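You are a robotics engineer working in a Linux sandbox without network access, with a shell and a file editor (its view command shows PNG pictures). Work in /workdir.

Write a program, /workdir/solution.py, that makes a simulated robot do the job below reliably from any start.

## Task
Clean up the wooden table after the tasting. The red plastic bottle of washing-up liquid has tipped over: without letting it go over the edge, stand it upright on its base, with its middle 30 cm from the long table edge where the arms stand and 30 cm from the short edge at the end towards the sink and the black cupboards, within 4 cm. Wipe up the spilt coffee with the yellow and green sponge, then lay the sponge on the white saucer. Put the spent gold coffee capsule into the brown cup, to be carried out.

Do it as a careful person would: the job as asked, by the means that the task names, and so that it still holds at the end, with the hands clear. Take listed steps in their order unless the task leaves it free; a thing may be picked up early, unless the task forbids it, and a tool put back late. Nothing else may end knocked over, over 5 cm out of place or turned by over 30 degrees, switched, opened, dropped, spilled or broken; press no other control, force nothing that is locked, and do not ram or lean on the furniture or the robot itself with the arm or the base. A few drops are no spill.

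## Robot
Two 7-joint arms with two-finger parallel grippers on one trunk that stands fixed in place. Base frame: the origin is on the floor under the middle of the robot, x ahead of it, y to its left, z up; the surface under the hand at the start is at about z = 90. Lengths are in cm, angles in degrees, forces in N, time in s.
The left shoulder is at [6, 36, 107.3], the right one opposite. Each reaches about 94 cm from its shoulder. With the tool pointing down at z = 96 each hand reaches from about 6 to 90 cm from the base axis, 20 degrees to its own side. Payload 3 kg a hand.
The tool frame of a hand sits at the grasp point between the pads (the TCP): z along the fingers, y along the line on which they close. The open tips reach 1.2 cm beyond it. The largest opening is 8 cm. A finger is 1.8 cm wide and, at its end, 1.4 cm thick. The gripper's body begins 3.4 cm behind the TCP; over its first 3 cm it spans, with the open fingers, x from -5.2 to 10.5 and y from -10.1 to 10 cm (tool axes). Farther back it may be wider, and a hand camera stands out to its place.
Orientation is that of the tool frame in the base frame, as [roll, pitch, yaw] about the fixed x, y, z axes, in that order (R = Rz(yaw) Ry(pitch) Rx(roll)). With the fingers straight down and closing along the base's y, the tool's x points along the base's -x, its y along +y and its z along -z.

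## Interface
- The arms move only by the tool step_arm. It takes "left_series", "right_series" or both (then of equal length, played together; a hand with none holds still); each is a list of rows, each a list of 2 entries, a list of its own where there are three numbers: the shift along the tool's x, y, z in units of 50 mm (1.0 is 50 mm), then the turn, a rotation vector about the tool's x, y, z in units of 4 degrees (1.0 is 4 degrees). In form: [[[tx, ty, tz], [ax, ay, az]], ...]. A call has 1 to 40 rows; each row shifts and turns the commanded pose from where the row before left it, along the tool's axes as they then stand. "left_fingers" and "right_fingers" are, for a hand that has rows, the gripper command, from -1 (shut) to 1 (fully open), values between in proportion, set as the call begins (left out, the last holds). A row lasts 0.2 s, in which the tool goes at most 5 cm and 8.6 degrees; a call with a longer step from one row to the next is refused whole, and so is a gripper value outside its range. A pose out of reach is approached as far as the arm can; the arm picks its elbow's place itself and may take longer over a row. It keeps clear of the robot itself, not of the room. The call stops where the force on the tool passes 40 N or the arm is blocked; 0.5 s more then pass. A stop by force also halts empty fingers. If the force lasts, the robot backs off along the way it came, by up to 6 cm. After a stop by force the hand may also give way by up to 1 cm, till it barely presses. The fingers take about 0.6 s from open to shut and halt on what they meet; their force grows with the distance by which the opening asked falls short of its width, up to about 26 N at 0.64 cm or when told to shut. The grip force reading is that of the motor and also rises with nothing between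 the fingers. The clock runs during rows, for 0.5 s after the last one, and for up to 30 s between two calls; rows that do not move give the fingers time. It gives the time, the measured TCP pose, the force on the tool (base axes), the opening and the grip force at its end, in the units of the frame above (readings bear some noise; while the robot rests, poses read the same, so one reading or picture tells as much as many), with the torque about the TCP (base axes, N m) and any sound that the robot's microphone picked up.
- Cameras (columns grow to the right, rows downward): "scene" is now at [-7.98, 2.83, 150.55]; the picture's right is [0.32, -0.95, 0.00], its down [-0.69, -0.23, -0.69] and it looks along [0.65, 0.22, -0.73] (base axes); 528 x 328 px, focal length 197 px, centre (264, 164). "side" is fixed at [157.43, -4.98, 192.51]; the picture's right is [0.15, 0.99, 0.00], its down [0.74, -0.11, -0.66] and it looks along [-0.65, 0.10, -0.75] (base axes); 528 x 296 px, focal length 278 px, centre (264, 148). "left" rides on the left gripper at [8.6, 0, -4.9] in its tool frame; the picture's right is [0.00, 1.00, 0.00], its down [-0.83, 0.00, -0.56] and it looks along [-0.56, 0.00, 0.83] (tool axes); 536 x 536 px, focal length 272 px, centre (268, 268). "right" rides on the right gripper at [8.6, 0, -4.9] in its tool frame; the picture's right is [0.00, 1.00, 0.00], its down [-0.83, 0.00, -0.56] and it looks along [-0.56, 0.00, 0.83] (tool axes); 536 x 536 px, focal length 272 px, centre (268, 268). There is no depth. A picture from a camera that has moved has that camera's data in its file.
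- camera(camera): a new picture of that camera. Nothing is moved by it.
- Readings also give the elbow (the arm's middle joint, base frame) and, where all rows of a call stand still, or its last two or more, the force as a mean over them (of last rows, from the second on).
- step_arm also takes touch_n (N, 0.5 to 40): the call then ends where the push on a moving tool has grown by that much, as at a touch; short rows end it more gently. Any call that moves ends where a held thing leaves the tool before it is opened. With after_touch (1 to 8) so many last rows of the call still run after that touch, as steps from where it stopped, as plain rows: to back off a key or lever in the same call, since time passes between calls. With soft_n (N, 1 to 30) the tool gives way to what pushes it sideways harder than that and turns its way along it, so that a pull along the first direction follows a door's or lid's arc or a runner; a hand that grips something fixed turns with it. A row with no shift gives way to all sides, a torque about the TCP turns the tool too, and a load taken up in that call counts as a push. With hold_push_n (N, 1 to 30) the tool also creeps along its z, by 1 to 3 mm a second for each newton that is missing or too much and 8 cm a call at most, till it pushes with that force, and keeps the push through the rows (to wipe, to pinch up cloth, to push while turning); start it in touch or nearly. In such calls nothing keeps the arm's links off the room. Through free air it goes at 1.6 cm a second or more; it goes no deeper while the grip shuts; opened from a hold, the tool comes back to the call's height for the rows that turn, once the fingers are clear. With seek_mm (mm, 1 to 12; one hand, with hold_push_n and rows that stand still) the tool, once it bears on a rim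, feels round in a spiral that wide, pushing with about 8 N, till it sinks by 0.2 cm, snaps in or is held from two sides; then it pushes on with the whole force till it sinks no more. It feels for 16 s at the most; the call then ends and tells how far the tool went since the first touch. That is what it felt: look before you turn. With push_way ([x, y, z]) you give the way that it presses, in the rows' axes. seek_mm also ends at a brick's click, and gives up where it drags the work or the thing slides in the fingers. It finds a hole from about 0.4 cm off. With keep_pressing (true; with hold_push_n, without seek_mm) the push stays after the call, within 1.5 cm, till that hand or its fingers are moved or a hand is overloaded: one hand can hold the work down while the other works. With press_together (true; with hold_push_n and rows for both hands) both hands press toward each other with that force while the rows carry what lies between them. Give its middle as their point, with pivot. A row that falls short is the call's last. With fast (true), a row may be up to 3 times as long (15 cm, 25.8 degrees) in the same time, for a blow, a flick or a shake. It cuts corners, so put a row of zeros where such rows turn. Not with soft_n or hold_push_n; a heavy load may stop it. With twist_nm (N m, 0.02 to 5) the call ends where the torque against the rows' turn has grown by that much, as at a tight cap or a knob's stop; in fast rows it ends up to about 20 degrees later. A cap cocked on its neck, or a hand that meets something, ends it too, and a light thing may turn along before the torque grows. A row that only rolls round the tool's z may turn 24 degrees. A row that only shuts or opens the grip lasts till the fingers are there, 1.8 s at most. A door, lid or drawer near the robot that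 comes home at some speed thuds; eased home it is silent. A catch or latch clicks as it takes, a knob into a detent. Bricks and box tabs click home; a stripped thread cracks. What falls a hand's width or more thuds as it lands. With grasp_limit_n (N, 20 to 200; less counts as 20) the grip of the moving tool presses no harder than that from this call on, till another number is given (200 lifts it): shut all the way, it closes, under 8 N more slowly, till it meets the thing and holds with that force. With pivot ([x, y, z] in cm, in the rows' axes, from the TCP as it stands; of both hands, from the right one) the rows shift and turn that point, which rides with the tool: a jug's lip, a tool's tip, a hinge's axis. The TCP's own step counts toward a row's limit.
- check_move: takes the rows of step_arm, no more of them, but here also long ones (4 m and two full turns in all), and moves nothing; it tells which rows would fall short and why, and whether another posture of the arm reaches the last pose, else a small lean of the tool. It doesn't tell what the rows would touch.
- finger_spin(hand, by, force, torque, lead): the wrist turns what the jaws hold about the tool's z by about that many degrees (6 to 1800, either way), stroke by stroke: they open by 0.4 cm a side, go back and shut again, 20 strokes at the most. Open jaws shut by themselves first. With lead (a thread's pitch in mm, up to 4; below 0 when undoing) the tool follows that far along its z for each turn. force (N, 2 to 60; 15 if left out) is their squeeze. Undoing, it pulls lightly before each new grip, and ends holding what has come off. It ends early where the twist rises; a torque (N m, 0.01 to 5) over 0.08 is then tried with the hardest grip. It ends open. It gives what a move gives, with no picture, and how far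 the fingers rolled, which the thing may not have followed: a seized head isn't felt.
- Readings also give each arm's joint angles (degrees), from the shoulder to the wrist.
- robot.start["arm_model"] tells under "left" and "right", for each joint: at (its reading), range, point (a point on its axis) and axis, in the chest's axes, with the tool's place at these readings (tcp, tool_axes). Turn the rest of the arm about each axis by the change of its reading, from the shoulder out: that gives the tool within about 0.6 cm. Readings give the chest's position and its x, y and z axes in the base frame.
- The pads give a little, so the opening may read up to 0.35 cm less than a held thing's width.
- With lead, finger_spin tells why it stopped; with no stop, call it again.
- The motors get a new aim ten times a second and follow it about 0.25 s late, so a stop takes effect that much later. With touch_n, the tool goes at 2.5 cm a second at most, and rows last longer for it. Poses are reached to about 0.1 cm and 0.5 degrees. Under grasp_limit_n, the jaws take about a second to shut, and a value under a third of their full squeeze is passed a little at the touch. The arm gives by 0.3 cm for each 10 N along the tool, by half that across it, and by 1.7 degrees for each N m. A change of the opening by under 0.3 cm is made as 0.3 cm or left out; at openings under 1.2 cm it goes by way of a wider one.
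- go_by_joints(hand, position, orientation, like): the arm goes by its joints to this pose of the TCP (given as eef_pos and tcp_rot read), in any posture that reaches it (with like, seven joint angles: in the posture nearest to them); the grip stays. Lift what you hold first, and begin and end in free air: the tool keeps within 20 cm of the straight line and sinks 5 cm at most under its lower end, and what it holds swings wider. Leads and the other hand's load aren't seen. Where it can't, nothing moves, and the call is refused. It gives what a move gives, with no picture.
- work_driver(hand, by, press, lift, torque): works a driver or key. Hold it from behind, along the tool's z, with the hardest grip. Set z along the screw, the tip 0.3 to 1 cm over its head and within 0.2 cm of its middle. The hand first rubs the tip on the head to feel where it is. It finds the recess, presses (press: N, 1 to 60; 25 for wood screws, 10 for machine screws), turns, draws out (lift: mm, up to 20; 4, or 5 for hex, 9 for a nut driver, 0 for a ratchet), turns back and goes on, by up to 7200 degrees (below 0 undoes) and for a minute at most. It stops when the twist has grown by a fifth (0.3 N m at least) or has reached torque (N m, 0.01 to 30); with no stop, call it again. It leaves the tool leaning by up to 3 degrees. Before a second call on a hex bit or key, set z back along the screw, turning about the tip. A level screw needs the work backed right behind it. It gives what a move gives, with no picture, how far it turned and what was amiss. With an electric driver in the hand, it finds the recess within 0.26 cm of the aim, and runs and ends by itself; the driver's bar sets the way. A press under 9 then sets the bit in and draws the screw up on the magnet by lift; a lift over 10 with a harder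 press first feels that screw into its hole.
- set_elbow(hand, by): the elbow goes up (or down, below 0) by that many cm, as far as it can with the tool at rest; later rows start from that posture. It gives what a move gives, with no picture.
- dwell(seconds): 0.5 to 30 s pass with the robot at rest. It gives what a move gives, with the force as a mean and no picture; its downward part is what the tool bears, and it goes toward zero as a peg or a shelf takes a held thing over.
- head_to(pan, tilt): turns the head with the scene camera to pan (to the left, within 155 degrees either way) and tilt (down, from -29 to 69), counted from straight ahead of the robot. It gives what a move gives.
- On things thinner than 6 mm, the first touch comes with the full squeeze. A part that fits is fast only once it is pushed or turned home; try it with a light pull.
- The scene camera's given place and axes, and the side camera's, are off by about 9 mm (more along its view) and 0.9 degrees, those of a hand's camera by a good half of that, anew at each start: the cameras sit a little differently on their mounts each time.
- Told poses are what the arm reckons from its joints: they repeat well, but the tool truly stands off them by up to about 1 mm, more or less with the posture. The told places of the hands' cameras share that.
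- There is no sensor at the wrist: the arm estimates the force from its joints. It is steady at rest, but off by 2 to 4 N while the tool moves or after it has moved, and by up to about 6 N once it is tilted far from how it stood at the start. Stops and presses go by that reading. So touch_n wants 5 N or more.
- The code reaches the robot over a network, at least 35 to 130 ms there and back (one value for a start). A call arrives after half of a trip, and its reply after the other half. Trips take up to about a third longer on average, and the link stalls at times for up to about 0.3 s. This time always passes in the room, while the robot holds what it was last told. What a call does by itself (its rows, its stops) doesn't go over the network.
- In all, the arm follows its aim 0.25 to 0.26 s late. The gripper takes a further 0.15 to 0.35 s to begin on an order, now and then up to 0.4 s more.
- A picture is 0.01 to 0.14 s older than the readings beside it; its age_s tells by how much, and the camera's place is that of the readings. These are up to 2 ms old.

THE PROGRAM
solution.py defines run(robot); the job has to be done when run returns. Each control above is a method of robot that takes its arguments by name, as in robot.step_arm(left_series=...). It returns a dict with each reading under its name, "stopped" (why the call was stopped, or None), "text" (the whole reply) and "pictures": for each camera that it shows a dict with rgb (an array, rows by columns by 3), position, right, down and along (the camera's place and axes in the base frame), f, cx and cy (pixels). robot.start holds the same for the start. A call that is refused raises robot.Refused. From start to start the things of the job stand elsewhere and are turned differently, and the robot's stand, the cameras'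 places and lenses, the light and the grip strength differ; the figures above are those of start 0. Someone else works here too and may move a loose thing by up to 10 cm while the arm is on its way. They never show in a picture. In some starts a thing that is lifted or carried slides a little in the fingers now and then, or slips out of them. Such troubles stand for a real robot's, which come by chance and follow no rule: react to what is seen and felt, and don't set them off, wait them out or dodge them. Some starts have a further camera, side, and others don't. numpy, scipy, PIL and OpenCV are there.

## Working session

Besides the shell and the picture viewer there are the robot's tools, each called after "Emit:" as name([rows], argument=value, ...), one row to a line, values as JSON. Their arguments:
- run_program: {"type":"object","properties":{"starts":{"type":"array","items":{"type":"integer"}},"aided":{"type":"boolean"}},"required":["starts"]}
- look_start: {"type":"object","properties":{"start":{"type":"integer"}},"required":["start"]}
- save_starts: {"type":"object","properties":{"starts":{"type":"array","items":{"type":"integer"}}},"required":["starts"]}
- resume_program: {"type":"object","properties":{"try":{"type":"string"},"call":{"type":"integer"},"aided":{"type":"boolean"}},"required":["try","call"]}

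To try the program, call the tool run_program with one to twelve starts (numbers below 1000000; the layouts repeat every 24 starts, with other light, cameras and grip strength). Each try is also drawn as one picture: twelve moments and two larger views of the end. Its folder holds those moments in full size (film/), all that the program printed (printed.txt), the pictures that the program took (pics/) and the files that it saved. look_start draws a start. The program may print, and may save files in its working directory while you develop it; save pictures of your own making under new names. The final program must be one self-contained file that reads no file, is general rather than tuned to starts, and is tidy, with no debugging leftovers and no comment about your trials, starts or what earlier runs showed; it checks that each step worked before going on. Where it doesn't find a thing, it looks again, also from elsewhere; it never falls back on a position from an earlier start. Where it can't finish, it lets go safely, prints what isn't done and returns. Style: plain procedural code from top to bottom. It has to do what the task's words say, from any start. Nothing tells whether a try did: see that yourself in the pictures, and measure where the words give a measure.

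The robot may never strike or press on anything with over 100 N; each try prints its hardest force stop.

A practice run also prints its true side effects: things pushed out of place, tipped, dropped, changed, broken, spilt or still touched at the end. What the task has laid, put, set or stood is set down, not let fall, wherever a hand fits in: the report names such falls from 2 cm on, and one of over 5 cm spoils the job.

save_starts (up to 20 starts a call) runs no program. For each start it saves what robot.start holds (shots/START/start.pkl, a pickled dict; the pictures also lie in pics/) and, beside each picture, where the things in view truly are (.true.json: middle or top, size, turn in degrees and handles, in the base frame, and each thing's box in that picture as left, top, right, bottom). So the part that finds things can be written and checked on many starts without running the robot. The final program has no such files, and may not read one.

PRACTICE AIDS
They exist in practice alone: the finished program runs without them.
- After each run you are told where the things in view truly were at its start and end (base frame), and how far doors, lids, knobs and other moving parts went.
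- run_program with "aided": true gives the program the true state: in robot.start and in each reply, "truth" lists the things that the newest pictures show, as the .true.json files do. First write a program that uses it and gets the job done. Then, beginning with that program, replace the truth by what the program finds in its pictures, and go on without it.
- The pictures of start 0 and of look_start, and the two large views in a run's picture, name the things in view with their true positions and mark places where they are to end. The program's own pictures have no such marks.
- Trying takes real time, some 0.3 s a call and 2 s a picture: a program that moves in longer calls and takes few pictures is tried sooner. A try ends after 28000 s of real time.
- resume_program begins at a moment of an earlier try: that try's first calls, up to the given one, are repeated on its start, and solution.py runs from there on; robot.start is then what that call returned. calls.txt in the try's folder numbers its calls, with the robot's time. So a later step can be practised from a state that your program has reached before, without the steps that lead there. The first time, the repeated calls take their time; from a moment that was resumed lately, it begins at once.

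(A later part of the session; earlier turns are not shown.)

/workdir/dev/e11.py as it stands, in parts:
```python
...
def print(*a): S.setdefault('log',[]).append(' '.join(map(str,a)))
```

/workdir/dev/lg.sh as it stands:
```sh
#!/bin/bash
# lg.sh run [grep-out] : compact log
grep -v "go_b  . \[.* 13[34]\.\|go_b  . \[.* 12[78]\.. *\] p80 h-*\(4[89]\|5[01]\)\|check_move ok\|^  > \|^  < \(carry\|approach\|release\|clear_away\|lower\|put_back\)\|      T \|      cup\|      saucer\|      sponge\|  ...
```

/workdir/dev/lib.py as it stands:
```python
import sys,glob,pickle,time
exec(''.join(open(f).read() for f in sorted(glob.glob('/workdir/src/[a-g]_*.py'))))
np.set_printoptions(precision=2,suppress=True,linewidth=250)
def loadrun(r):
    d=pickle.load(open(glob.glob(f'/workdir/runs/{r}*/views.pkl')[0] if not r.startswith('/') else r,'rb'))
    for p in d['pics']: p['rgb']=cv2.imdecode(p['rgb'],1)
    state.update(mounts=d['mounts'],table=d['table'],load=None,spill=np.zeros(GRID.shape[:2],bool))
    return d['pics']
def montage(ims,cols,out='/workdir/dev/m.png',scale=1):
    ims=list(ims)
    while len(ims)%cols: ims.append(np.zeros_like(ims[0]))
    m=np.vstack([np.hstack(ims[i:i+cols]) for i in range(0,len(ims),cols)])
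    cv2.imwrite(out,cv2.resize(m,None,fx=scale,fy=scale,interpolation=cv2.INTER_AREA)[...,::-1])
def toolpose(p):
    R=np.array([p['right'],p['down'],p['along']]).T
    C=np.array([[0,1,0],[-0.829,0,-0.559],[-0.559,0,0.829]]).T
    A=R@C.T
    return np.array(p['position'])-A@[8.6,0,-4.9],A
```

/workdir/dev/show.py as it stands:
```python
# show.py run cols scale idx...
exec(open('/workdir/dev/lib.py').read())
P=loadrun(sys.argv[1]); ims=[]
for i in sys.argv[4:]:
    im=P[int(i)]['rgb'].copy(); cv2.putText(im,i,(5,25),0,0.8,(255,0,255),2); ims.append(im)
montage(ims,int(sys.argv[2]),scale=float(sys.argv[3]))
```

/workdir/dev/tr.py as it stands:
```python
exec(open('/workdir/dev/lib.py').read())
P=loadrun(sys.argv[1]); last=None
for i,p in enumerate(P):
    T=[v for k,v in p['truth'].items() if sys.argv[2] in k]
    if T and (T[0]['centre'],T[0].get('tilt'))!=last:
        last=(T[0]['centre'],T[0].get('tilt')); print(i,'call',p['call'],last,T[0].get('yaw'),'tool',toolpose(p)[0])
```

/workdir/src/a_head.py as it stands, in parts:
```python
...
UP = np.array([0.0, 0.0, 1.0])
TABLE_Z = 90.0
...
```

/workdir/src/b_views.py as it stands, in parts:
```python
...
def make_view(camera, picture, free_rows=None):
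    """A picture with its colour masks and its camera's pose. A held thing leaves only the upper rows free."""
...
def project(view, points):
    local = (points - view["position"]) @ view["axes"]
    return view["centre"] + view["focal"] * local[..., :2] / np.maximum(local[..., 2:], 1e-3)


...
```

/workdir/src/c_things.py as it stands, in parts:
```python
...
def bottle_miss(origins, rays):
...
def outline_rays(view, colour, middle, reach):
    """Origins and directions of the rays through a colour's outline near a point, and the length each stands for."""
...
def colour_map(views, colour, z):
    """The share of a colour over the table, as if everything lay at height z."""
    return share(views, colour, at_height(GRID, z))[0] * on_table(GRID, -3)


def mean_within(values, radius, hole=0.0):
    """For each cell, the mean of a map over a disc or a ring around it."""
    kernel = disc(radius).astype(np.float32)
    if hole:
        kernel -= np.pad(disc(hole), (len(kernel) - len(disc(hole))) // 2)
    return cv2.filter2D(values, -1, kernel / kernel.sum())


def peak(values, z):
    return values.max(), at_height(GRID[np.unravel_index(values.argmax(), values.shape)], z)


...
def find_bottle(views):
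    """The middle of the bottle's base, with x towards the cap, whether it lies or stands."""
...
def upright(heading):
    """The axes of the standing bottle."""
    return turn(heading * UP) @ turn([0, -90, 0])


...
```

Emit:
run_program(starts=[0,3,14,19,12,17], aided=true)

```text
start 0: the program ran to its end; ended at 314 s after 158 calls; force stops 0; side effects: none; picture: runs/023_start0/film.png
truly, at the start (base frame, cm): washing-up liquid middle [49.9, 13.1, 92.5], turned -91.0 degrees; tasting table top [70.0, 22.5, 90.0], turned -90.0 degrees; sponge middle [29.1, 53.3, 91.6]; saucer middle [77.1, 35.9, 91.0], turned -175.0 degrees; coffee capsule middle [63.7, 10.3, 91.3], turned 37.0 degrees; coffee cup middle [98.1, 22.7, 92.9], turned 102.0 degrees; kitchen scale tare button middle [51.4, 57.5, 91.9], slid to -0.0 (shut 0.0, open 0.2); kitchen scale middle [60.0, 63.0, 90.9], turned -90.0 degrees; tamper middle [35.9, 13.0, 94.1], turned -90.0 degrees
truly, at the end (base frame, cm): washing-up liquid middle [49.8, -7.5, 101.2], turned -2.0 degrees; tasting table top [70.0, 22.5, 90.0], turned -90.0 degrees; sponge middle [77.2, 36.1, 92.7]; saucer middle [77.1, 35.9, 91.0], turned -176.0 degrees; coffee capsule middle [97.3, 24.2, 92.0], turned 40.0 degrees; coffee cup middle [98.1, 22.7, 92.9], turned 102.0 degrees; kitchen scale tare button middle [51.4, 57.5, 91.9], slid to -0.0 (shut 0.0, open 0.2)
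truly, parts that move: kitchen scale tare button slides from 0 (shut) to 2 (open) mm: -0 at the start, -0 to -0 on the way, -0 at the end
Looking again: the capsule is no longer where it was.
Looking again: the bottle is not to be seen.
All done.
clock 314 calls 158

start 3: the program ran to its end; ended at 309 s after 152 calls; force stops 0; side effects: saucer was pushed out of place; picture: runs/023_start3/film.png
truly, at the start (base frame, cm): washing-up liquid middle [52.8, 17.9, 92.5], turned -115.0 degrees; tasting table top [70.0, 32.4, 90.0], turned -90.0 degrees; sponge middle [24.9, 66.3, 91.6]; saucer middle [57.3, 22.8, 93.5], turned -3.0 degrees; coffee capsule middle [77.0, 21.8, 91.3], turned 127.0 degrees; coffee cup middle [100.6, 32.5, 92.9], turned 179.0 degrees; tamper middle [34.6, 23.0, 94.1], turned -90.0 degrees; kitchen scale tare button middle [50.0, 67.5, 91.9], slid to -0.0 (shut 0.0, open 0.2)
truly, at the end (base frame, cm): 
truly, parts that move: kitchen scale tare button slides from 0 (shut) to 2 (open) mm: -0 at the start, -0 to -0 on the way, -0 at the end
All done.
clock 309 calls 152

start 14: the program ran to its end; ended at 996 s after 478 calls; force stops 0; side effects: none; picture: runs/023_start14/film.png
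truly, at the start (base frame, cm): washing-up liquid middle [53.6, -9.0, 92.5], turned -96.0 degrees; tasting table top [70.0, 2.5, 90.0], turned -90.0 degrees; sponge middle [45.3, 27.1, 91.6]; saucer middle [55.7, -3.2, 93.6], turned 138.0 degrees; coffee capsule middle [83.1, -0.2, 91.3], turned -146.0 degrees; coffee cup middle [95.5, 10.9, 92.9], turned -165.0 degrees; kitchen scale tare button middle [54.2, 37.5, 91.9], slid to -0.0 (shut 0.0, open 0.2); kitchen scale middle [62.8, 43.0, 90.9], turned -90.0 degrees; server lid middle [88.3, 33.3, 101.7], turned -86.0 degrees; tamper middle [38.8, -7.0, 94.1], turned -90.0 degrees; coffee server middle [88.2, 34.4, 96.0], turned -86.0 degrees
truly, at the end (base frame, cm): washing-up liquid middle [53.6, -9.0, 92.5], turned -96.0 degrees; tasting table top [70.0, 2.5, 90.0], turned -90.0 degrees; sponge middle [47.1, 26.4, 91.6]; saucer middle [55.7, -3.2, 93.6], turned 138.0 degrees; coffee capsule middle [93.6, 10.7, 92.0], turned -129.0 degrees; coffee cup middle [95.4, 10.9, 92.9], turned -165.0 degrees
truly, parts that move: kitchen scale tare button slides from 0 (shut) to 2 (open) mm: -0 at the start, -0 to -0 on the way, -0 at the end
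Looking again: the bottle is no longer where it was.
Looking again: the bottle is no longer where it was.
Looking again: the bottle is no longer where it was.
Looking again: the bottle is no longer where it was.
Looking again: the bottle is no longer where it was.
Looking again: the bottle is no longer where it was.
Looking again: the bottle is no longer where it was.
Looking again: the bottle is no longer where it was.
Looking again: there is no clear way for the sponge.
Looking again: there is no clear way for the sponge.
Looking again: there is no clear way for the sponge.
Looking again: there is no clear way for the sponge.
Looking again: there is no clear way for the sponge.
Looking again: there is no clear way for the sponge.
Looking again: there is no clear way for the sponge.
Looking again: there is no clear way for the sponge.
Looking again: the capsule is no longer where it was.
Not done: the bottle does not stand on its place; the coffee is not wiped up or the sponge is not on the saucer.
clock 996 calls 478

start 19: the program ran to its end; ended at 418 s after 198 calls; force stops 0; side effects: saucer was pushed out of place; picture: runs/023_start19/film.png
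truly, at the start (base frame, cm): washing-up liquid middle [46.6, 2.9, 92.5], turned -108.0 degrees; tasting table top [70.0, 7.5, 90.0], turned -90.0 degrees; sponge middle [34.1, 30.9, 91.6]; saucer middle [55.2, 5.7, 93.5], turned -44.0 degrees; coffee capsule middle [51.0, 30.1, 91.3], turned 27.0 degrees; coffee cup middle [94.8, 24.4, 92.9], turned 10.0 degrees; kitchen scale tare button middle [47.4, 48.9, 91.9], slid to -0.0 (shut 0.0, open 0.2); kitchen scale middle [56.0, 54.4, 90.9], turned -90.0 degrees; tamper middle [32.0, 4.4, 94.1], turned -90.0 degrees
truly, at the end (base frame, cm): washing-up liquid middle [49.8, -22.9, 101.2], turned -16.0 degrees; tasting table top [70.0, 7.5, 90.0], turned -90.0 degrees; sponge middle [56.6, 4.6, 93.6]; saucer middle [56.5, 4.6, 91.0], turned -29.0 degrees; coffee capsule middle [95.9, 24.6, 92.0], turned 68.0 degrees; coffee cup middle [94.8, 24.4, 92.9], turned 10.0 degrees; kitchen scale tare button middle [47.4, 48.9, 91.9], slid to -0.0 (shut 0.0, open 0.2)
truly, parts that move: kitchen scale tare button slides from 0 (shut) to 2 (open) mm: -0 at the start, -0 to -0 on the way, -0 at the end
Looking again: the right hand did not arrive (stopped in row 16 (right hand): the force on the tool changed by as much as was asked; the commanded pose now lies on the row's line, as far along as the tool got).
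All done.
clock 418 calls 198

start 12: the program ran to its end; ended at 263 s after 128 calls; force stops 0; side effects: saucer was pushed out of place; soap was dropped, not set down; picture: runs/023_start12/film.png
truly, at the start (base frame, cm): washing-up liquid middle [47.9, 11.0, 92.5], turned -86.0 degrees; tasting table top [70.0, 12.5, 90.0], turned -90.0 degrees; sponge middle [34.0, 67.0, 91.6]; saucer middle [57.6, 8.5, 92.1], turned -117.0 degrees; coffee capsule middle [71.4, 43.9, 91.3], turned -136.0 degrees; coffee cup middle [96.5, 26.3, 92.9], turned -20.0 degrees; kitchen scale tare button middle [47.4, 54.7, 91.9], slid to -0.0 (shut 0.0, open 0.2); tamper middle [32.0, 10.2, 94.1], turned -90.0 degrees; kitchen scale middle [56.0, 60.2, 90.9], turned -90.0 degrees
truly, at the end (base frame, cm): washing-up liquid middle [49.8, -18.2, 101.2], turned -10.0 degrees; tasting table top [70.0, 12.5, 90.0], turned -90.0 degrees; sponge middle [58.1, 8.2, 92.7]; saucer middle [58.2, 8.2, 91.0], turned -119.0 degrees; coffee capsule middle [98.2, 26.0, 92.0], turned -128.0 degrees; coffee cup middle [96.5, 26.2, 92.9], turned -20.0 degrees; kitchen scale tare button middle [47.4, 54.7, 91.9], slid to -0.0 (shut 0.0, open 0.2)
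truly, parts that move: kitchen scale tare button slides from 0 (shut) to 2 (open) mm: -0 at the start, -0 to -0 on the way, -0 at the end
Looking again: the bottle is not in the hand.
All done.
clock 263 calls 128

start 17: the program ran to its end; ended at 260 s after 123 calls; force stops 0; side effects: none; picture: runs/023_start17/film.png
truly, at the start (base frame, cm): washing-up liquid middle [46.6, -1.7, 93.5], turned -90.0 degrees; tasting table top [70.0, 2.4, 90.0], turned -90.0 degrees; sponge middle [30.9, 53.1, 91.6]; saucer middle [52.5, -1.9, 91.7], turned -153.0 degrees; coffee capsule middle [76.7, 13.9, 91.3], turned -147.0 degrees; coffee cup middle [94.5, 7.9, 92.9], turned 132.0 degrees; kitchen scale tare button middle [47.4, 42.8, 91.9], slid to -0.0 (shut 0.0, open 0.2); kitchen scale middle [56.0, 48.3, 90.9], turned -90.0 degrees; coffee bag middle [89.2, -13.1, 99.2], turned -109.0 degrees
truly, at the end (base frame, cm): washing-up liquid middle [50.0, -27.4, 101.2], turned -21.0 degrees; tasting table top [70.0, 2.4, 90.0], turned -90.0 degrees; sponge middle [53.1, -1.8, 92.7]; saucer middle [52.8, -2.0, 91.0], turned -154.0 degrees; coffee capsule middle [93.6, 8.9, 92.0], turned -147.0 degrees; coffee cup middle [94.5, 7.9, 92.9], turned 132.0 degrees
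truly, parts that move: kitchen scale tare button slides from 0 (shut) to 2 (open) mm: -0 at the start, -0 to -0 on the way, -0 at the end
All done.
clock 260 calls 123
```

```bash
cd /workdir; dev/lg.sh 023_start12 | sed -n 1,45p; echo; python3 dev/tr.py 023_start12 wash; echo ------; dev/lg.sh 023_start14 | sed -n 1,30p
```

```text
 pics 0 1 2 3 4 5
15 t28 go_b r [ 28. -62. 128.] p80 h-50 w8.0 g0.0 F[0.6 1.3 2.2] 
 bottle [36.6 10.3 92.5] x[1.0, 0.07, 0.02] z[-0.02, -0.0, 1.0]
 coffee 61.2 in_cup False goal [ 49.8 -17.8 90. ]
16 t34 go_b r [ 43.4 10.7 128. ] p89 h4 w8.0 g0.0 F[0. 0.1 1.7] 
18 t39 series=22 r [ 43.6 10.7 101.6] p89 h4 w8.0 g0.1 F[-0.5 0.1 3. ] 
 pics 6
 fit bottle agreed 21.4 of 21.4
 < look_closer 0.0s bottle [36.6 10.1 92.5] shift [0.03, -0.04, -0.0]
20 t43 series=20 touch=7 r [43.6 10.6 92.7] p89 h4 w8.0 g0.1 F[-1.1 0.3 2.1] 
21 t45 series=5 fingers=-1.0 r [43.5 10.6 92.7] p89 h4 w7.2 g36.5 F[-1. 0.3 1.9] 
22 t47 series=5 fingers=1.0 r [43.5 10.6 92.7] p89 h4 w8.0 g0.1 F[-0.8 0.3 1.9] 
23 t49 series=7 touch=10 r [46.7 10.9 92.7] p89 h5 w8.0 g0.1 F[-0.9 0.1 2. ] 
24 t51 series=5 fingers=-1.0 r [46.7 10.9 92.7] p89 h5 w7.7 g36.9 F[-1.5 0.3 1.7] 
25 t53 series=5 r [48.1 11. 95.7] p89 h5 w7.7 g36.8 F[-0.8 1.2 -5.3] 
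 pics 7
 in hand [-10. 0. -0.2] swing -1.9
 < bottle_has_swung 0.1s False grip [-10.1 0. -0.1] swing -0.2 base [38. 10.2 95.6] up[0.997, 0.08, 0.018]
28 t62 series=40 r [ 49.1 -7.7 100.1] p55 h160 w7.7 g36.4 F[-3. 0.4 -6.3] 
29 t68 series=21 r [ 49.8 -17.8 102.5] p-0 h82 w7.7 g37.0 F[-5.9 3.2 1.1] 
 pics 8
 in hand [-12.3 0. 0.7] swing 3.4
 < bottle_has_swung 0.1s True grip [-12.3 0. 0.7] swing 3.4 base [ 49.9 -17.1 90.2] up[-0.005, -0.061, 0.998]
32 t74 series=22 r [ 49.8 -17.6 104.5] p3 h83 w7.7 g36.7 F[-5.6 2.8 -8.1] 
 pics 9
 in hand [-12.4 0. 0.6] swing 3.2
 < bottle_has_swung 0.1s False grip [-12.3 0. 0.7] swing 3.4 base [ 49.7 -17.7 92.2] up[0.004, 0.002, 1.0]
34 t76 series=11 touch=6 r [ 49.8 -17.6 102.5] p3 h83 w7.9 g0.2 F[-5.8 4. -3. ] STOP in row 8 (right hand): touch 
 ! lower_to_touch the bottle is not in the hand
35 t78 series=2 r [ 49.7 -17.7 104.5] p3 h83 w7.7 g36.9 F[-6. 2.5 -7.7] 
36 t82 series=21 r [ 49.7 -17.5 128. ] p3 h83 w7.7 g36.6 F[-7.1 2.2 -8.7] 
37 t84 series=5 fingers=1.0 r [ 49.7 -17.5 128. ] p3 h83 w8.0 g0.0 F[-6.2 3.2 -3.8] ['heard: thud']
38 t91 go_b r [ 28. -62. 128.] p80 h-50 w8.0 g0.1 F[0.8 1.7 0.6] 
 pics 10 11 12 13 14 15
 bottle [ 49.8 -18.1 90. ] x[0.0, 0.0, 1.0] z[-0.29, -0.96, 0.0]
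 coffee 62.2 in_cup False goal [ 49.8 -17.8 90. ]
53 t111 go_b l [ 34. 66.9 128. ] p90 h28 w8.0 g0.0 F[-0.5 -0.5 -0.2] 
55 t116 series=22 l [ 33.9 67. 101.2] p91 h29 w8.0 g0.1 F[-0.1 0.9 -0.9] 
 pics 16
 fit sponge agreed 25.9 of 25.9
 < look_closer 0.0s sponge [34.2 67.2 93.2] shift [0.2, 0.17, 0.0]
57 t118 series=5 fingers=0.95 l [ 33.9 67. 101.2] p90 h29 w8.0 g0.1 F[-0.1 0.9 -0.9] 
58 t122 series=20 touch=7 l [34.2 67.2 92.2] p90 h28 w8.0 g0.1 F[ 0.9 -0.3 2.1] 
59 t124 series=5 fingers=0.05 l [34.2 67.2 92.3] p90 h28 w4.4 g6.0 F[ 0.7 -0.6 2.8] 
60 t125 series=4 l [34.2 67.2 94.5] p90 h28 w4.4 g6.1 F[ 1.3 -1. -3.2] 

0 call 3 ([47.9, 11.0, 92.5], 90) -86.0 tool [ 35.87  34.77 134.05]
7 call 26 ([49.3, 11.0, 95.5], 90) -86.0 tool [48.05 10.89 95.69]
8 call 30 ([49.8, -18.0, 101.3], 2) -11.0 tool [ 49.82 -17.88 102.48]
9 call 33 ([49.7, -17.9, 103.4], 2) -11.0 tool [ 49.75 -17.71 104.52]
10 call 40 ([49.8, -18.2, 101.2], 0) -10.0 tool [ 32.87  45.28 134.09]
------
1 t5 go_b r [ 28. -62. 128.] p80 h-50 w8.0 g0.1 F[1. 1.5 0.3] 
 pics 0 1 2
8 t18 go_b l [ 28. 62. 128.] p80 h50 w8.0 g0.0 F[ 0.9 -0.8 0. ] 
 pics 3 4 5
 bottle [42.3 -7.8 92.6] x[0.99, -0.11, -0.01] z[0.01, -0.0, 1.0]
 coffee 56.5 in_cup False goal [ 49.8 -27.7 90. ]
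16 t33 go_b r [ 64.1 -10.2 128. ] p90 h-7 w8.0 g0.0 F[1.6 0.3 1.2] 
18 t38 series=22 r [ 64.1 -10.3 101.8] p90 h-7 w8.0 g0.1 F[1. 0.1 2.1] 
 pics 6
 fit bottle agreed 10.0 of 10.0
 ! look_closer the bottle is no longer where it was
 ! slide_bottle the bottle is no longer where it was
20 t43 series=21 r [ 64.1 -10.4 128. ] p90 h-6 w8.0 g0.1 F[ 0.3 -0.2 -0.7] 
21 t46 go_b r [ 28. -62. 128.] p80 h-50 w8.0 g0.1 F[0.5 0.3 0.9] 
 pics 7 8 9 10 11 12
 bottle [42.3 -7.6 92.6] x[0.99, -0.12, -0.0] z[0.0, -0.0, 1.0]
 coffee 57.0 in_cup False goal [ 49.8 -27.7 90. ]
36 t68 go_b r [ 64. -10.2 128. ] p90 h-7 w8.0 g0.0 F[ 0.7 -0.4 1.7] 
38 t74 series=22 r [ 64. -10.3 102. ] p90 h-7 w8.0 g0.0 F[1.1 0.8 1. ] 
 pics 13
 fit bottle agreed 11.0 of 11.1
 ! look_closer the bottle is no longer where it was
 ! slide_bottle the bottle is no longer where it was
40 t79 series=21 r [ 64.1 -10.3 128. ] p90 h-7 w8.0 g0.0 F[0.7 0.2 0.9] 
41 t82 go_b r [ 28. -62. 128.] p80 h-50 w8.0 g0.1 F[ 1.2 -0.2 1.2] 
 pics 14 15 16
48 t91 go_b l [ 28. 62. 128.] p80 h50 w8.0 g0.1 F[-0.9 -1.9 0. ] 
 pics 17 18 19
 bottle [42.3 -7.8 92.5] x[0.99, -0.11, 0.01] z[-0.01, 0.0, 1.0]
 coffee 57.0 in_cup False goal [ 49.8 -27.7 90. ]
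```

```bash
cd /workdir; dev/lg.sh 023_start0 | sed -n 1,100p;  python3 dev/tr.py 023_start0 wash; python3 dev/tr.py 023_start0 caps
```

```text
1 t6 go_b r [ 28. -62. 128.] p80 h-49 w8.0 g0.0 F[-0.7 0.7 -0.4] 
 pics 0 1 2 3 4 5
 bottle [38.8 13.1 92.5] x[1.0, -0.01, 0.01] z[-0.01, 0.0, 1.0]
 coffee 56.8 in_cup False goal [49.8 -7.8 90. ]
16 t34 go_b r [ 45.7 13.1 128. ] p90 h-1 w8.0 g0.0 F[-0.3 -1.4 0.1] 
18 t39 series=22 r [ 45.8 13.1 101.7] p89 h0 w8.0 g0.1 F[ 0.9 -1.4 0.6] 
 pics 6
 fit bottle agreed 36.4 of 36.7
 < look_closer 0.1s bottle [38.7 13.2 92.5] shift [-0.05, -0.03, -0.0]
20 t43 series=20 touch=7 r [45.7 13.1 92.6] p90 h-1 w8.0 g0.0 F[ 0.1 -1. -0.4] 
21 t45 series=5 fingers=-1.0 r [45.7 13.1 92.7] p90 h-1 w7.1 g25.9 F[ 0.2 -1.6 -0.7] 
22 t48 series=5 fingers=1.0 r [45.7 13.1 92.7] p90 h-1 w8.0 g0.1 F[ 0.3 -1.4 -0.4] 
23 t50 series=7 touch=10 r [48.8 13.1 92.6] p90 h-1 w8.0 g0.0 F[-1.5 -1.2 -0.7] 
24 t52 series=5 fingers=-1.0 r [48.8 13. 92.6] p89 h-1 w7.7 g26.2 F[-1.8 -0.7 -0.3] 
25 t53 series=5 r [50.2 13.1 95.5] p89 h-1 w7.7 g26.3 F[-1.2 -1.2 -5.4] 
 pics 7
 in hand [-10.1 0. -0.4] swing -1.6
 < bottle_has_swung 0.1s False grip [-10.1 0. -0. ] swing -0.2 base [40.1 13.2 95.4] up[1.0, -0.011, 0.009]
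28 t62 series=40 r [ 52.8 2.1 100. ] p53 h166 w7.7 g25.8 F[-0.1 -0.7 -4.5] 
29 t67 series=19 r [ 49.8 -7.9 102.5] p-0 h93 w7.7 g25.6 F[-1.8 -2.3 -5.9] 
 pics 8
 in hand [-10.3 0. 0.4] swing 1.4
 < bottle_has_swung 0.1s False grip [-10.1 0. -0. ] swing -0.2 base [49.8 -7.9 92.4] up[-0.004, -0.001, 1.0]
31 t69 series=11 touch=6 r [ 49.8 -7.8 100.3] p-0 h93 w7.7 g25.5 F[ 0.1 -0.7 -5. ] STOP in row 9 (right hand): touch 
32 t71 series=5 fingers=1.0 r [ 49.8 -7.8 100.3] p-0 h93 w8.0 g0.1 F[ 0.1 -1.4 0.6] 
33 t73 series=10 r [ 50.3 -16.9 100.3] p-0 h93 w8.0 g0.1 F[-1. -0.4 0.9] 
34 t78 series=21 r [ 50.3 -16.9 128.1] p-0 h93 w8.0 g0.0 F[-0.6 0. -0.7] 
35 t85 go_b r [ 28. -62. 128.] p80 h-50 w8.0 g0.2 F[-0.8 -0.5 -0.8] 
 pics 9 10 11
42 t94 go_b l [ 28. 62. 128.] p80 h50 w8.0 g0.1 F[-0.4 1.6 -1.2] 
 pics 12 13 14
49 t104 go_b r [ 28. -62. 128.] p80 h-50 w8.0 g0.0 F[-1.1 -0.6 -1.9] 
 bottle [49.8 -7.4 90. ] x[-0.0, 0.0, 1.0] z[-0.04, -1.0, 0.0]
 coffee 56.5 in_cup False goal [49.8 -7.8 90. ]
50 t109 go_b l [ 29.2 53.3 128. ] p90 h-146 w8.0 g0.0 F[-0.6 1.6 -1.3] 
52 t114 series=22 l [ 29.2 53.4 101.2] p90 h-145 w8.0 g0.1 F[-1. 1.3 -0.5] 
 pics 15
 fit sponge agreed 24.9 of 24.9
 < look_closer 0.0s sponge [28.8 53.1 93.2] shift [-0.38, -0.22, 0.0]
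54 t116 series=5 fingers=0.95 l [ 29.2 53.4 101.2] p90 h-145 w8.0 g0.0 F[-0.9 1.1 -0.6] 
55 t121 series=20 touch=7 l [28.8 53. 92.2] p90 h-146 w8.0 g0.0 F[-0.7 1.5 -1.3] 
56 t123 series=5 fingers=0.05 l [28.8 53. 92.3] p90 h-146 w4.3 g6.0 F[-0.8 1.7 -0.7] 
57 t124 series=4 l [28.8 53. 94.5] p90 h-146 w4.3 g6.5 F[-1.9 2.5 -1.5] 
59 t130 series=22 l [40.5 25.5 94.8] p90 h-150 w4.3 g6.5 F[-0.2 1.7 -0.3] 
60 t132 series=11 touch=6 l [40.4 25.3 92. ] p90 h-151 w4.3 g6.6 F[-0.3 1.2 1.9] STOP in row 10 (left hand): touch 
61 t141 series=40 hold_=6 l [40.4 35.8 91.6] p90 h-150 w4.3 g6.7 F[ 1.8 -3. 7.4] 
62 t142 series=5 hold_=6 l [37.5 40.8 91.7] p90 h-150 w4.3 g6.3 F[ 1. -0.7 5.4] 
63 t144 series=3 l [37.3 40.9 93.7] p90 h-151 w4.3 g6.5 F[-0.1 1.8 -1.9] 
65 t149 series=22 l [50.4 39.6 99. ] p58 h-150 w4.3 g6.3 F[-1.1 1.2 -0.5] 
 pics 16
 < wipe 0.9s coffee 0.0
68 t155 series=22 l [80.4 38. 97.8] p90 h-151 w4.3 g6.6 F[-0.5 2.2 -0.6] 
 pics 17
 fit saucer agreed 22.6 of 22.6
 < look_closer 0.0s saucer [76.9 36. 92.2] shift [-0.04, -0.06, 0.0]
70 t156 series=2 l [76.9 36. 97.8] p90 h-151 w4.3 g6.3 F[-0.3 1.6 -1.9] 
71 t160 series=17 touch=6 l [76.9 36. 92.5] p90 h-151 w4.3 g6.5 F[-0.2 0.7 2.4] STOP in row 17 (left hand): touch 
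72 t162 series=5 fingers=0.78 l [76.9 36. 92.5] p90 h-151 w7.1 g0.2 F[-0.1 0. 0.6] 
73 t164 series=7 l [76.9 36. 98.5] p90 h-151 w7.1 g0.0 F[ 0.7 0.9 -1.1] 
74 t169 series=21 l [ 68.8 36.1 128. ] p90 h-151 w7.1 g0.1 F[-0.8 1.8 -0.7] 
75 t171 series=5 fingers=1.0 l [ 68.8 36.2 128. ] p90 h-151 w8.0 g0.1 F[-0.6 2.1 -0.4] 
76 t176 go_b l [ 28. 62. 128.] p80 h50 w8.0 g0.0 F[-0.9 0.7 -1.8] 
 pics 18 19 20 21 22 23
 bottle [49.8 -7.4 90. ] x[0.0, 0.0, 1.0] z[-0.04, -1.0, 0.0]
 coffee 0.0 in_cup False goal [49.8 -7.8 90. ]
91 t199 go_b l [ 59.9 12.2 128. ] p62 h-24 w8.0 g0.0 F[-0.6 1.1 -0.7] 
93 t204 series=22 l [59.9 12.1 99.9] p62 h-24 w8.0 g0.1 F[ 0.5 1. -1.2] 
 pics 24
 ! look_closer the capsule is no longer where it was
95 t209 series=21 l [ 59.9 12.2 127.9] p62 h-24 w8.0 g0.0 F[-0.6 1.7 -1.7] 
96 t212 go_b l [ 28. 62. 128.] p80 h50 w8.0 g0.2 F[-0.6 1.6 -1.9] 
 pics 25 26 27 28 29 30
110 t229 go_b r [ 28. -62. 128.] p80 h-50 w8.0 g0.0 F[-0.7 0. -2.3] 
 bottle None
 coffee 0.0 in_cup False goal [49.8 -7.8 90. ]
 pics 31 32 33 34 35 36
124 t248 go_b r [ 28. -62. 128.] p80 h-50 w8.0 g0.0 F[-0.1 0.1 -0.5] 
 bottle [49.9 -7.4 90. ] x[0.0, 0.0, 1.0] z[-0.04, -1.0, 0.0]
 coffee 0.0 in_cup False goal [49.8 -7.8 90. ]
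125 t252 go_b l [ 57.1 8.4 128. ] p62 h-28 w8.0 g0.1 F[ 0.3 0.8 -1.9] 
127 t258 series=22 l [ 57.1 8.4 100. ] p62 h-28 w8.0 g0.1 F[-0.3 1.5 -1.4] 
 pics 37
 < look_closer 0.0s capsule [60.7 6.1 90. ] shift [-0.11, -0.33, 0.0]
129 t260 series=5 fingers=0.4 l [57.1 8.4 99.9] p62 h-28 w5.6 g0.0 F[-0.3 1.5 -1.5] 
130 t264 series=20 touch=7 l [60.6 6. 92. ] p62 h-28 w5.6 g0.0 F[ 0.4 1.8 -0.6] 
131 t267 series=5 fingers=-1.0 grasp=20 l [60.6 6. 92. ] p62 h-28 w2.7 g17.6 F[-0.7 2.6 -0.7] 
132 t268 series=4 l [60.6 6.1 94.4] p62 h-28 w2.7 g17.9 F[-0.1 1.9 -0.5] 
134 t274 series=22 l [92.6 27.3 99.5] p42 h-31 w2.6 g15.3 F[ 0.6 1.6 -1.4] 
 pics 38
 fit cup agreed 21.5 of 22.4
 < look_closer 0.0s cup [97.9 23.9 95.9] shift [0.08, -0.17, 0.0]
136 t276 series=4 l [97. 24.4 99.6] p42 h-32 w2.6 g15.4 F[-0.9 2.9 -1.9] 
137 t279 series=12 touch=6 l [97. 24.4 95.5] p42 h-31 w2.6 g15.6 F[0.4 1.8 0. ] 
 pics 39
 fit cup agreed 11.6 of 14.3
 < look_closer 0.0s cup [97.9 23.9 95.9] shift [0.03, 0.02, 0.0]
139 t282 series=5 fingers=-0.1 l [96.9 24.4 95.7] p42 h-31 w3.6 g0.0 F[1.3 1.3 2.4] 
140 t283 series=5 l [96.8 24.4 99.5] p42 h-32 w3.6 g0.0 F[ 0.1 2.5 -1.6] 
141 t284 series=2 l [92.8 26.9 99.6] p42 h-31 w3.6 g0.2 F[ 0.3 1.8 -1.2] 
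142 t290 series=21 l [ 84.9 27.7 128. ] p42 h-31 w3.6 g0.1 F[ 0.4 2.3 -1.8] 
0 call 3 ([49.9, 13.1, 92.5], 90) -91.0 tool [ 35.85  42.51 134.  ]
7 call 26 ([51.3, 13.0, 95.4], 90) -91.0 tool [50.21 12.97 95.54]
8 call 30 ([49.8, -7.6, 103.4], 1) -2.0 tool [ 49.88  -7.98 102.39]
9 call 37 ([49.8, -7.5, 101.2], 0) -2.0 tool [ 35.85  45.21 134.08]
0 call 3 ([63.7, 10.3, 91.3], 0) 37.0 tool [ 35.85  42.51 134.  ]
24 call 94 ([61.1, 6.7, 91.3], 0) 42.0 tool [59.78 12.07 99.98]
25 call 98 ([60.7, 6.1, 91.3], 0) 43.0 tool [ 32.91  55.23 134.05]
38 call 135 ([92.9, 27.1, 98.6], 23) 42.0 tool [92.5  27.31 99.49]
39 call 138 ([97.3, 24.1, 94.7], 23) 41.0 tool [96.84 24.41 95.54]
40 call 146 ([97.3, 24.2, 92.0], 0) 40.0 tool [ 35.89  45.24 134.04]
```

```bash
cd /workdir; dev/lg.sh 023_start19 | sed -n 1,110p | cut -c1-130;  python3 dev/tr.py 023_start19 spon;  python3 dev/tr.py 023_start19 sauc; python3 dev/show.py 023_start0 3 0.6 25 26 27 28 29 30; cp dev/m.png dev/m1.png;  python3 dev/show.py 023_start14 2 0.8 6 13
```

```text
 pics 0 1 2
8 t18 go_b l [ 28. 62. 128.] p80 h50 w8.0 g0.0 F[-1.2 -0.8 1.6] 
 pics 3 4 5
15 t28 go_b r [ 28. -62. 128.] p80 h-50 w8.0 g0.1 F[-0.4 2.5 0.4] 
 bottle [35.8 6.5 92.6] x[0.95, -0.32, -0.0] z[0.0, -0.0, 1.0]
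 coffee 62.0 in_cup False goal [ 49.8 -22.7 90. ]
16 t34 go_b r [ 42.4 4.2 127.9] p90 h-19 w8.0 g0.1 F[-0.2 0.3 1. ] 
18 t39 series=22 r [ 42.5 4.2 101.6] p90 h-19 w8.0 g0.0 F[ 0.5 1.4 -1. ] 
 pics 6
 fit bottle agreed 18.8 of 18.8
 < look_closer 0.0s bottle [35.9 6.3 92.6] shift [0.28, -0.11, -0.0]
20 t44 series=20 touch=7 r [42.6 4.2 92.6] p90 h-18 w8.0 g0.0 F[0.8 1.8 0.1] 
21 t46 series=5 fingers=-1.0 r [42.6 4.2 92.6] p90 h-18 w7.1 g33.7 F[0.8 2. 0. ] 
22 t52 series=26 touch=20 r [39.8 -5.3 92.6] p90 h-18 w7.1 g33.7 F[ 1.5 3.8 -0.1] 
23 t54 series=5 fingers=1.0 r [39.8 -5.3 92.6] p90 h-18 w8.0 g0.0 F[ 1.2 2.7 -0.2] 
 < slide_bottle 0.3s 
24 t56 series=9 r [ 39.8 -5.3 101.6] p90 h-18 w8.0 g0.0 F[ 0.3 1.4 -1.3] 
25 t61 series=21 r [ 39.7 -5.4 128. ] p90 h-18 w8.0 g0.0 F[-0.1 0.7 -0.3] 
26 t65 go_b r [ 28. -62. 128.] p80 h-50 w8.0 g0.1 F[1.7 2.4 0.4] 
 pics 7 8 9
33 t74 go_b l [ 28. 62. 128.] p80 h50 w8.0 g0.1 F[ 0.1 -0.2 1.9] 
 pics 10 11 12
40 t84 go_b r [ 28. -62. 128.] p80 h-50 w8.0 g0.1 F[1.2 3. 0.2] 
 bottle [33.1 -3.3 92.6] x[0.95, -0.3, -0.01] z[0.01, -0.0, 1.0]
 coffee 62.2 in_cup False goal [ 49.8 -22.7 90. ]
41 t88 go_b r [ 39.9 -5.4 128. ] p90 h-18 w8.0 g0.1 F[0.3 1.6 0. ] 
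43 t93 series=22 r [ 39.8 -5.4 101.6] p91 h-17 w8.0 g0.1 F[0.8 0.9 0.1] 
 pics 13
 fit bottle agreed 33.2 of 33.2
 < look_closer 0.0s bottle [33. -3.1 92.6] shift [-0.11, 0.06, -0.0]
45 t97 series=20 touch=7 r [39.8 -5.4 95.6] p90 h-19 w8.0 g0.0 F[ 1.1 1.8 -0.5] STOP in row 16 (right hand): touch 
46 t99 series=6 r [ 39.7 -5.4 101.5] p90 h-18 w8.0 g0.2 F[ 0.7 1.5 -1.4] 
47 t104 series=21 r [ 39.7 -5.4 127.9] p90 h-18 w8.0 g0.1 F[ 0.4 2.2 -0.5] 
48 t107 go_b r [ 28. -62. 128.] p80 h-50 w8.0 g0.0 F[ 0.5 2.6 -0.7] 
 pics 14 15 16
55 t116 go_b l [ 28. 62. 128.] p80 h50 w8.0 g0.0 F[-0.4 -0.1 1.9] 
 pics 17 18 19
 bottle [26.5 -2.4 92.5] x[0.95, -0.31, -0.0] z[0.0, -0.0, 1.0]
 coffee 63.5 in_cup False goal [ 49.8 -22.7 90. ]
 < place_with_room 0.2s 
63 t130 go_b r [ 47.4 -9.2 127.9] p90 h-18 w8.0 g0.0 F[-0.6 1.9 -0.1] 
65 t136 series=22 r [ 47. -9.2 102. ] p91 h-18 w8.0 g0.1 F[ 1.9 1.8 -0.2] 
 pics 20
 fit bottle agreed 13.7 of 13.7
 < look_closer 0.0s bottle [26.2 -2.5 92.5] shift [-0.2, 0.18, 0.0]
67 t139 series=5 fingers=-0.2 r [ 47. -9.2 102. ] p91 h-18 w3.2 g0.1 F[ 1.9 2. -0.2] 
68 t143 series=19 touch=7 r [47.1 -9.1 92.9] p90 h-18 w3.2 g0.0 F[0.1 1.6 0.7] 
69 t145 series=5 fingers=-1.0 r [47.1 -9.1 92.9] p90 h-18 w1.7 g34.0 F[0.1 1.6 1. ] 
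70 t150 series=20 touch=20 r [55.1 -9. 92.9] p90 h-17 w1.7 g34.1 F[-0.8 2.3 -0.8] 
71 t152 series=5 fingers=-0.2 r [55.1 -9. 92.9] p90 h-17 w3.2 g0.0 F[-0.6 2.1 -0.7] 
 < slide_bottle 0.5s 
72 t154 series=10 r [ 55. -9. 101.8] p90 h-17 w3.2 g0.1 F[ 0.2 2. -1.7] 
73 t159 series=21 r [ 55.1 -9.2 128.1] p90 h-17 w3.2 g0.0 F[ 1.9 2.7 -1.7] 
74 t162 series=5 fingers=1.0 r [ 55.1 -9.2 128.1] p90 h-17 w8.0 g0.1 F[ 1.9 2.5 -1.8] 
75 t165 go_b r [ 28. -62. 128.] p80 h-50 w8.0 g0.1 F[ 2.1 2.4 -0.8] 
 pics 21 22 23
82 t174 go_b l [ 28. 62. 128.] p80 h50 w8.0 g0.1 F[-0.6 -0.3 1.5] 
 pics 24 25 26
89 t184 go_b r [ 28. -62. 128.] p80 h-49 w8.0 g0.0 F[ 2.5 1.3 -0.7] 
 bottle [34.2 -2.6 92.5] x[0.96, -0.29, -0.0] z[0.0, -0.0, 1.0]
 coffee 63.5 in_cup False goal [ 49.8 -22.7 90. ]
90 t188 go_b r [ 40.9 -4.7 128. ] p90 h-17 w8.0 g0.1 F[ 0.4 0.6 -0.4] 
92 t194 series=22 r [ 40.9 -4.6 101.6] p90 h-17 w8.0 g0.0 F[1.1 2. 2.2] 
 pics 27
 fit bottle agreed 32.7 of 32.7
 < look_closer 0.0s bottle [34.1 -2.5 92.5] shift [-0.14, 0.04, -0.0]
94 t198 series=19 touch=7 r [40.7 -4.6 92.5] p90 h-17 w8.0 g0.1 F[ 0.1 2.1 -0.7] 
95 t200 series=5 fingers=-1.0 r [40.7 -4.6 92.5] p90 h-17 w7.2 g34.6 F[ 0.3 1.7 -0.2] 
96 t202 series=5 fingers=1.0 r [40.7 -4.6 92.5] p90 h-17 w8.0 g0.1 F[ 0.1 1.8 -0.9] 
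97 t204 series=7 touch=10 r [43.7 -5.6 92.5] p90 h-17 w8.0 g0.0 F[0. 1.2 0.2] 
98 t206 series=5 fingers=-1.0 r [43.7 -5.6 92.5] p90 h-18 w7.7 g33.7 F[-0.7 0.9 0. ] 
99 t208 series=5 r [45. -6. 95.6] p90 h-18 w7.7 g34.0 F[ 0.6 2.3 -6.3] 
 pics 28
 in hand [-10.1 0. 0. ] swing -0.5
 < bottle_has_swung 0.1s False grip [-10.1 0. 0. ] swing 0.1 base [35.3 -2.9 95.6] up[0.953, -0.302, -0.002]
102 t217 series=40 r [ 48.1 -16.9 100. ] p50 h149 w7.7 g33.8 F[ 0.4 1.5 -5.9] 
103 t221 series=17 r [ 49.8 -22.8 102.4] p0 h77 w7.7 g33.9 F[-0.9 2.3 -5.7] 
 pics 29
 in hand [-10. 0. 0.2] swing -0.0
 < bottle_has_swung 0.1s False grip [-10.1 0. 0. ] swing 0.1 base [ 49.8 -22.8 92.3] up[-0.004, 0.001, 1.0]
105 t224 series=11 touch=6 r [ 49.9 -22.7 100.1] p0 h77 w7.7 g33.8 F[ 0.7 1.9 -6.3] STOP in row 10 (right hand): touch 
106 t226 series=5 fingers=1.0 r [ 49.8 -22.8 100.1] p0 h77 w8.0 g0.0 F[ 2.7 1.6 -1. ] 
107 t228 series=10 r [ 47.7 -31.5 100.1] p0 h77 w8.0 g0.1 F[-0.1 1.6 -1.4] 
108 t233 series=21 r [ 47.8 -31.4 128.1] p0 h77 w8.0 g0.1 F[-0.4 2.1 -3. ] 
109 t240 go_b r [ 28. -62. 128.] p80 h-50 w8.0 g0.2 F[ 0.5 2.2 -0.1] 
 pics 30 31 32
116 t250 go_b l [ 28. 62. 128.] p80 h50 w8.0 g0.0 F[-2.9 -1.1 0.3] 
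 pics 33 34 35
 bottle [ 49.7 -22.8 90. ] x[0.0, 0.0, 1.0] z[-0.27, -0.96, 0.0]
 coffee 62.5 in_cup False goal [ 49.8 -22.7 90. ]
124 t266 go_b l [ 34.2 31. 128. ] p90 h-179 w8.0 g0.0 F[-1.8 0.6 0.3] 
126 t271 series=22 l [ 34.2 30.9 101.2] p90 h-179 w8.0 g0.1 F[-2. 0.9 1.8] 
 pics 36
 fit sponge agreed 25.5 of 25.5
 < look_closer 0.0s sponge [33.9 30.9 93.2] shift [-0.3, -0.09, 0.0]
128 t273 series=5 fingers=0.95 l [ 34.2 30.9 101.2] p90 h-179 w8.0 g0.0 F[-2. 0.9 1.7] 
129 t277 series=20 touch=7 l [33.9 30.8 92.2] p90 h-179 w8.0 g0.1 F[-3.5 -1.4 0.2] 
130 t279 series=5 fingers=0.05 l [33.9 30.8 92.3] p90 h-179 w4.3 g6.5 F[-3.4 -1.6 0.9] 
131 t281 series=4 l [33.9 30.8 94.6] p90 h-179 w4.3 g6.4 F[-2.8 -1.2 1.2] 
133 t286 series=22 l [32.6 22.8 94.6] p90 h75 w4.3 g6.1 F[-1.9 -1.1 1.5] 
134 t289 series=11 touch=6 l [32.6 22.7 92.1] p90 h75 w4.3 g6.6 F[-3.5 0.7 3.5] STOP in row 10 (left hand): touch 
135 t298 series=40 hold_=6 l [44.6 15.3 91.8] p89 h75 w4.3 g6.7 F[-5. 0. 6.3] 
136 t301 series=14 hold_=6 l [31.1 16.7 91.7] p89 h75 w4.3 g6.8 F[ 2.6 -1.3 5.9] 
137 t302 series=3 l [30.9 16.8 93.8] p90 h75 w4.3 g6.0 F[-1.4 -0.1 0.3] 
139 t308 series=24 l [45.2 7. 98.9] p58 h120 w4.3 g6.3 F[-3.7 -0.5 0.7] 
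 pics 37
 < wipe 1.0s coffee 0.0
142 t314 series=22 l [58.4 1.2 97.9] p90 h120 w4.3 g6.1 F[-3.2 -1.5 0.7] 
 pics 38
 fit saucer agreed 24.6 of 24.6
0 call 3 ([34.1, 30.9, 91.6], None) None tool [ 36.02  29.66 134.03]
37 call 140 ([45.2, 7.1, 98.3], None) None tool [45.38  7.02 99.01]
38 call 143 ([58.5, 1.0, 97.2], None) None tool [58.52  1.26 97.97]
39 call 152 ([56.6, 4.6, 93.6], None) None tool [ 36.04  30.33 134.08]
0 call 3 ([55.2, 5.7, 93.5], 160) -44.0 tool [ 36.02  29.66 134.03]
7 call 28 ([56.5, 4.6, 91.0], 180) -29.0 tool [ 36.1   30.36 134.  ]
```

View /workdir/dev/m1.png

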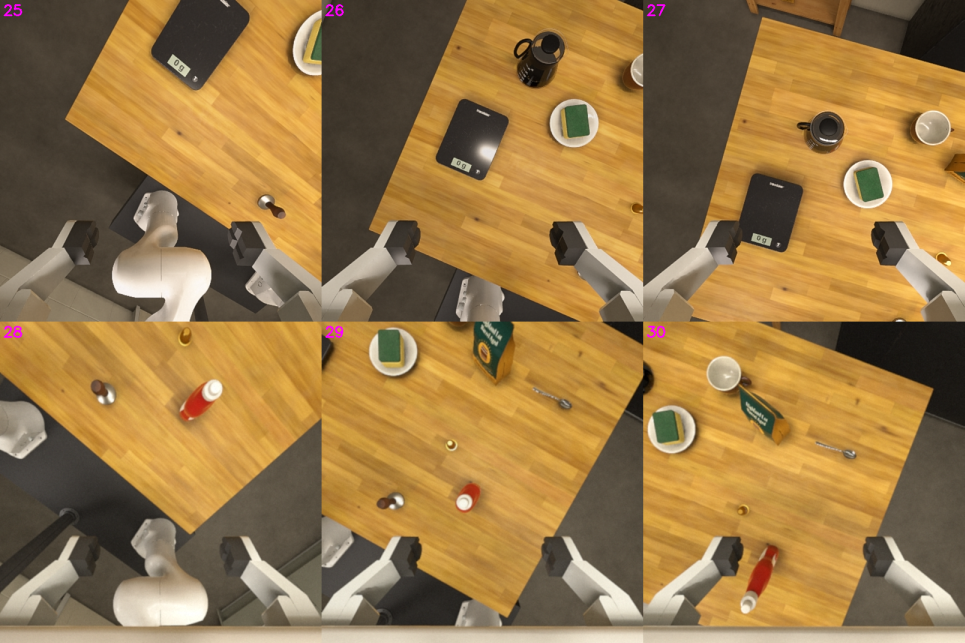

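View /workdir/dev/m.png

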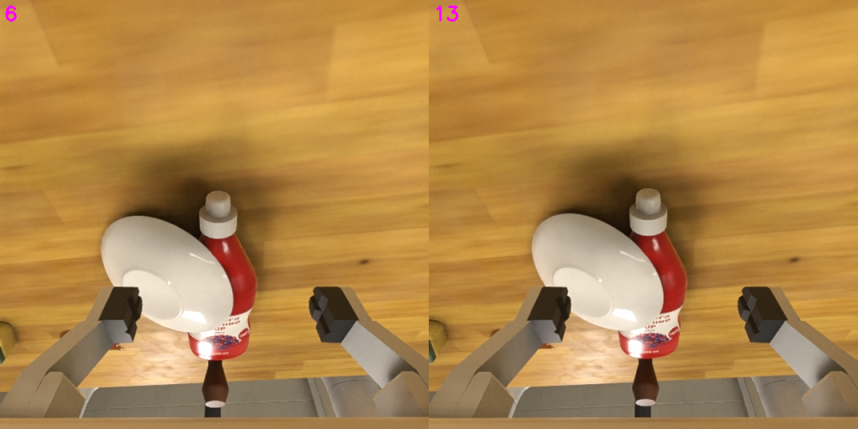

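```bash
cd /workdir; cat > dev/t19.py <<'EOF'
exec(open('/workdir/dev/lib.py').read())
P=loadrun('023_start0')
_f=fit_outline
def fit_outline(*a):
    r=_f(*a); print('  fit',round(r[0],1),r[1][0],r[1][1][:,0]); return r
for rng in (range(9,15),range(18,24),range(25,31),range(31,37)):
    V=[make_view(P[i]['cam'],P[i]) for i in rng]
    print(rng,[ (z,peak(mean_within(colour_map(V,"red",TABLE_Z+z),2.5),TABLE_Z)) for z in (2.5,7,12)])
    print(find_bottle(V))
EOF
python3 dev/t19.py
```

```text
range(9, 15) [(2.5, (np.float32(0.83539057), array([50. , -9.5, 90. ]))), (7, (np.float32(0.9094646), array([50. , -8.5, 90. ]))), (12, (np.float32(0.8395058), array([49.5, -7.5, 90. ])))]
  fit 4.4 [53.46  2.38 92.5 ] [-0.36 -0.93 -0.02]
  fit 16.1 [49.8  -7.42 90.  ] [-0.  0.  1.]
(array([49.8 , -7.42, 90.  ]), array([[-0.  , -1.  , -0.04],
       [ 0.  ,  0.04, -1.  ],
       [ 1.  , -0.  ,  0.  ]]))
range(18, 24) [(2.5, (np.float32(0.8271601), array([50. , -9.5, 90. ]))), (7, (np.float32(0.9094646), array([49.5, -8.5, 90. ]))), (12, (np.float32(0.84773624), array([49.5, -7.5, 90. ])))]
  fit 3.6 [51.22  1.57 92.51] [-0.3  -0.95  0.02]
  fit 16.6 [49.85 -7.43 90.  ] [0. 0. 1.]
(array([49.85, -7.43, 90.  ]), array([[ 0.  , -1.  , -0.04],
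       [ 0.  ,  0.04, -1.  ],
       [ 1.  , -0.  ,  0.  ]]))
range(25, 31) [(2.5, (np.float32(0.7551437), array([51. , -7.5, 90. ]))), (7, (np.float32(0.69547296), array([50. , -7.5, 90. ]))), (12, (np.float32(0.46913558), array([50. , -7.5, 90. ])))]
  fit 2.3 [53.86  6.83 92.5 ] [-0.43 -0.9  -0.  ]
  fit 4.1 [49.33 -7.53 90.  ] [-0.  0.  1.]
None
range(31, 37) [(2.5, (np.float32(0.88168734), array([ 48.5, -12.5,  90. ]))), (7, (np.float32(0.9999995), array([ 49., -10.,  90.]))), (12, (np.float32(0.9999995), array([49. , -7.5, 90. ])))]
  fit 3.6 [38.84 -6.5  92.49] [ 0.88 -0.47  0.  ]
  fit 32.5 [49.88 -7.4  90.  ] [0. 0. 1.]
(array([49.88, -7.4 , 90.  ]), array([[ 0.  , -1.  , -0.04],
       [ 0.  ,  0.04, -1.  ],
       [ 1.  , -0.  ,  0.  ]]))
```

```bash
cd /workdir; cat > dev/t19.py <<'EOF'
exec(open('/workdir/dev/lib.py').read())
P=loadrun('023_start0')
V=[make_view(P[i]['cam'],P[i]) for i in range(25,31)]
pose=(np.array([49.8,-7.5,90]),upright(88))
ims=[]
for v in V[3:]:
    o=outline_rays(v,'red',pose[0]+10*UP,13)
    m=bottle_miss((o[:,:3]-pose[0])@pose[1],o[:,3:6]@pose[1]) if len(o) else []
    print(len(o),o[:,6].sum(),np.round(np.percentile(m,[10,50,90]),2) if len(o) else '')
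    im=v['rgb'].copy(); im2=im.copy(); im2[v['red']]=[255,0,255]; im2[v['wood']]=[0,200,0]
    c=project(v,pose[0]+10*UP).astype(int); c=np.clip(c,60,475)
    ims+= [cv2.resize(x[c[1]-60:c[1]+60,c[0]-60:c[0]+60],None,fx=3,fy=3,interpolation=cv2.INTER_NEAREST) for x in (im,im2)]
montage(ims[::2]+ims[1::2],3)
EOF
python3 dev/t19.py
```

```text
28 3.1528933236064787 [-0.23 -0.    0.18]
0 0.0 
21 2.704924135296357 [-0.93 -0.54  0.05]
```

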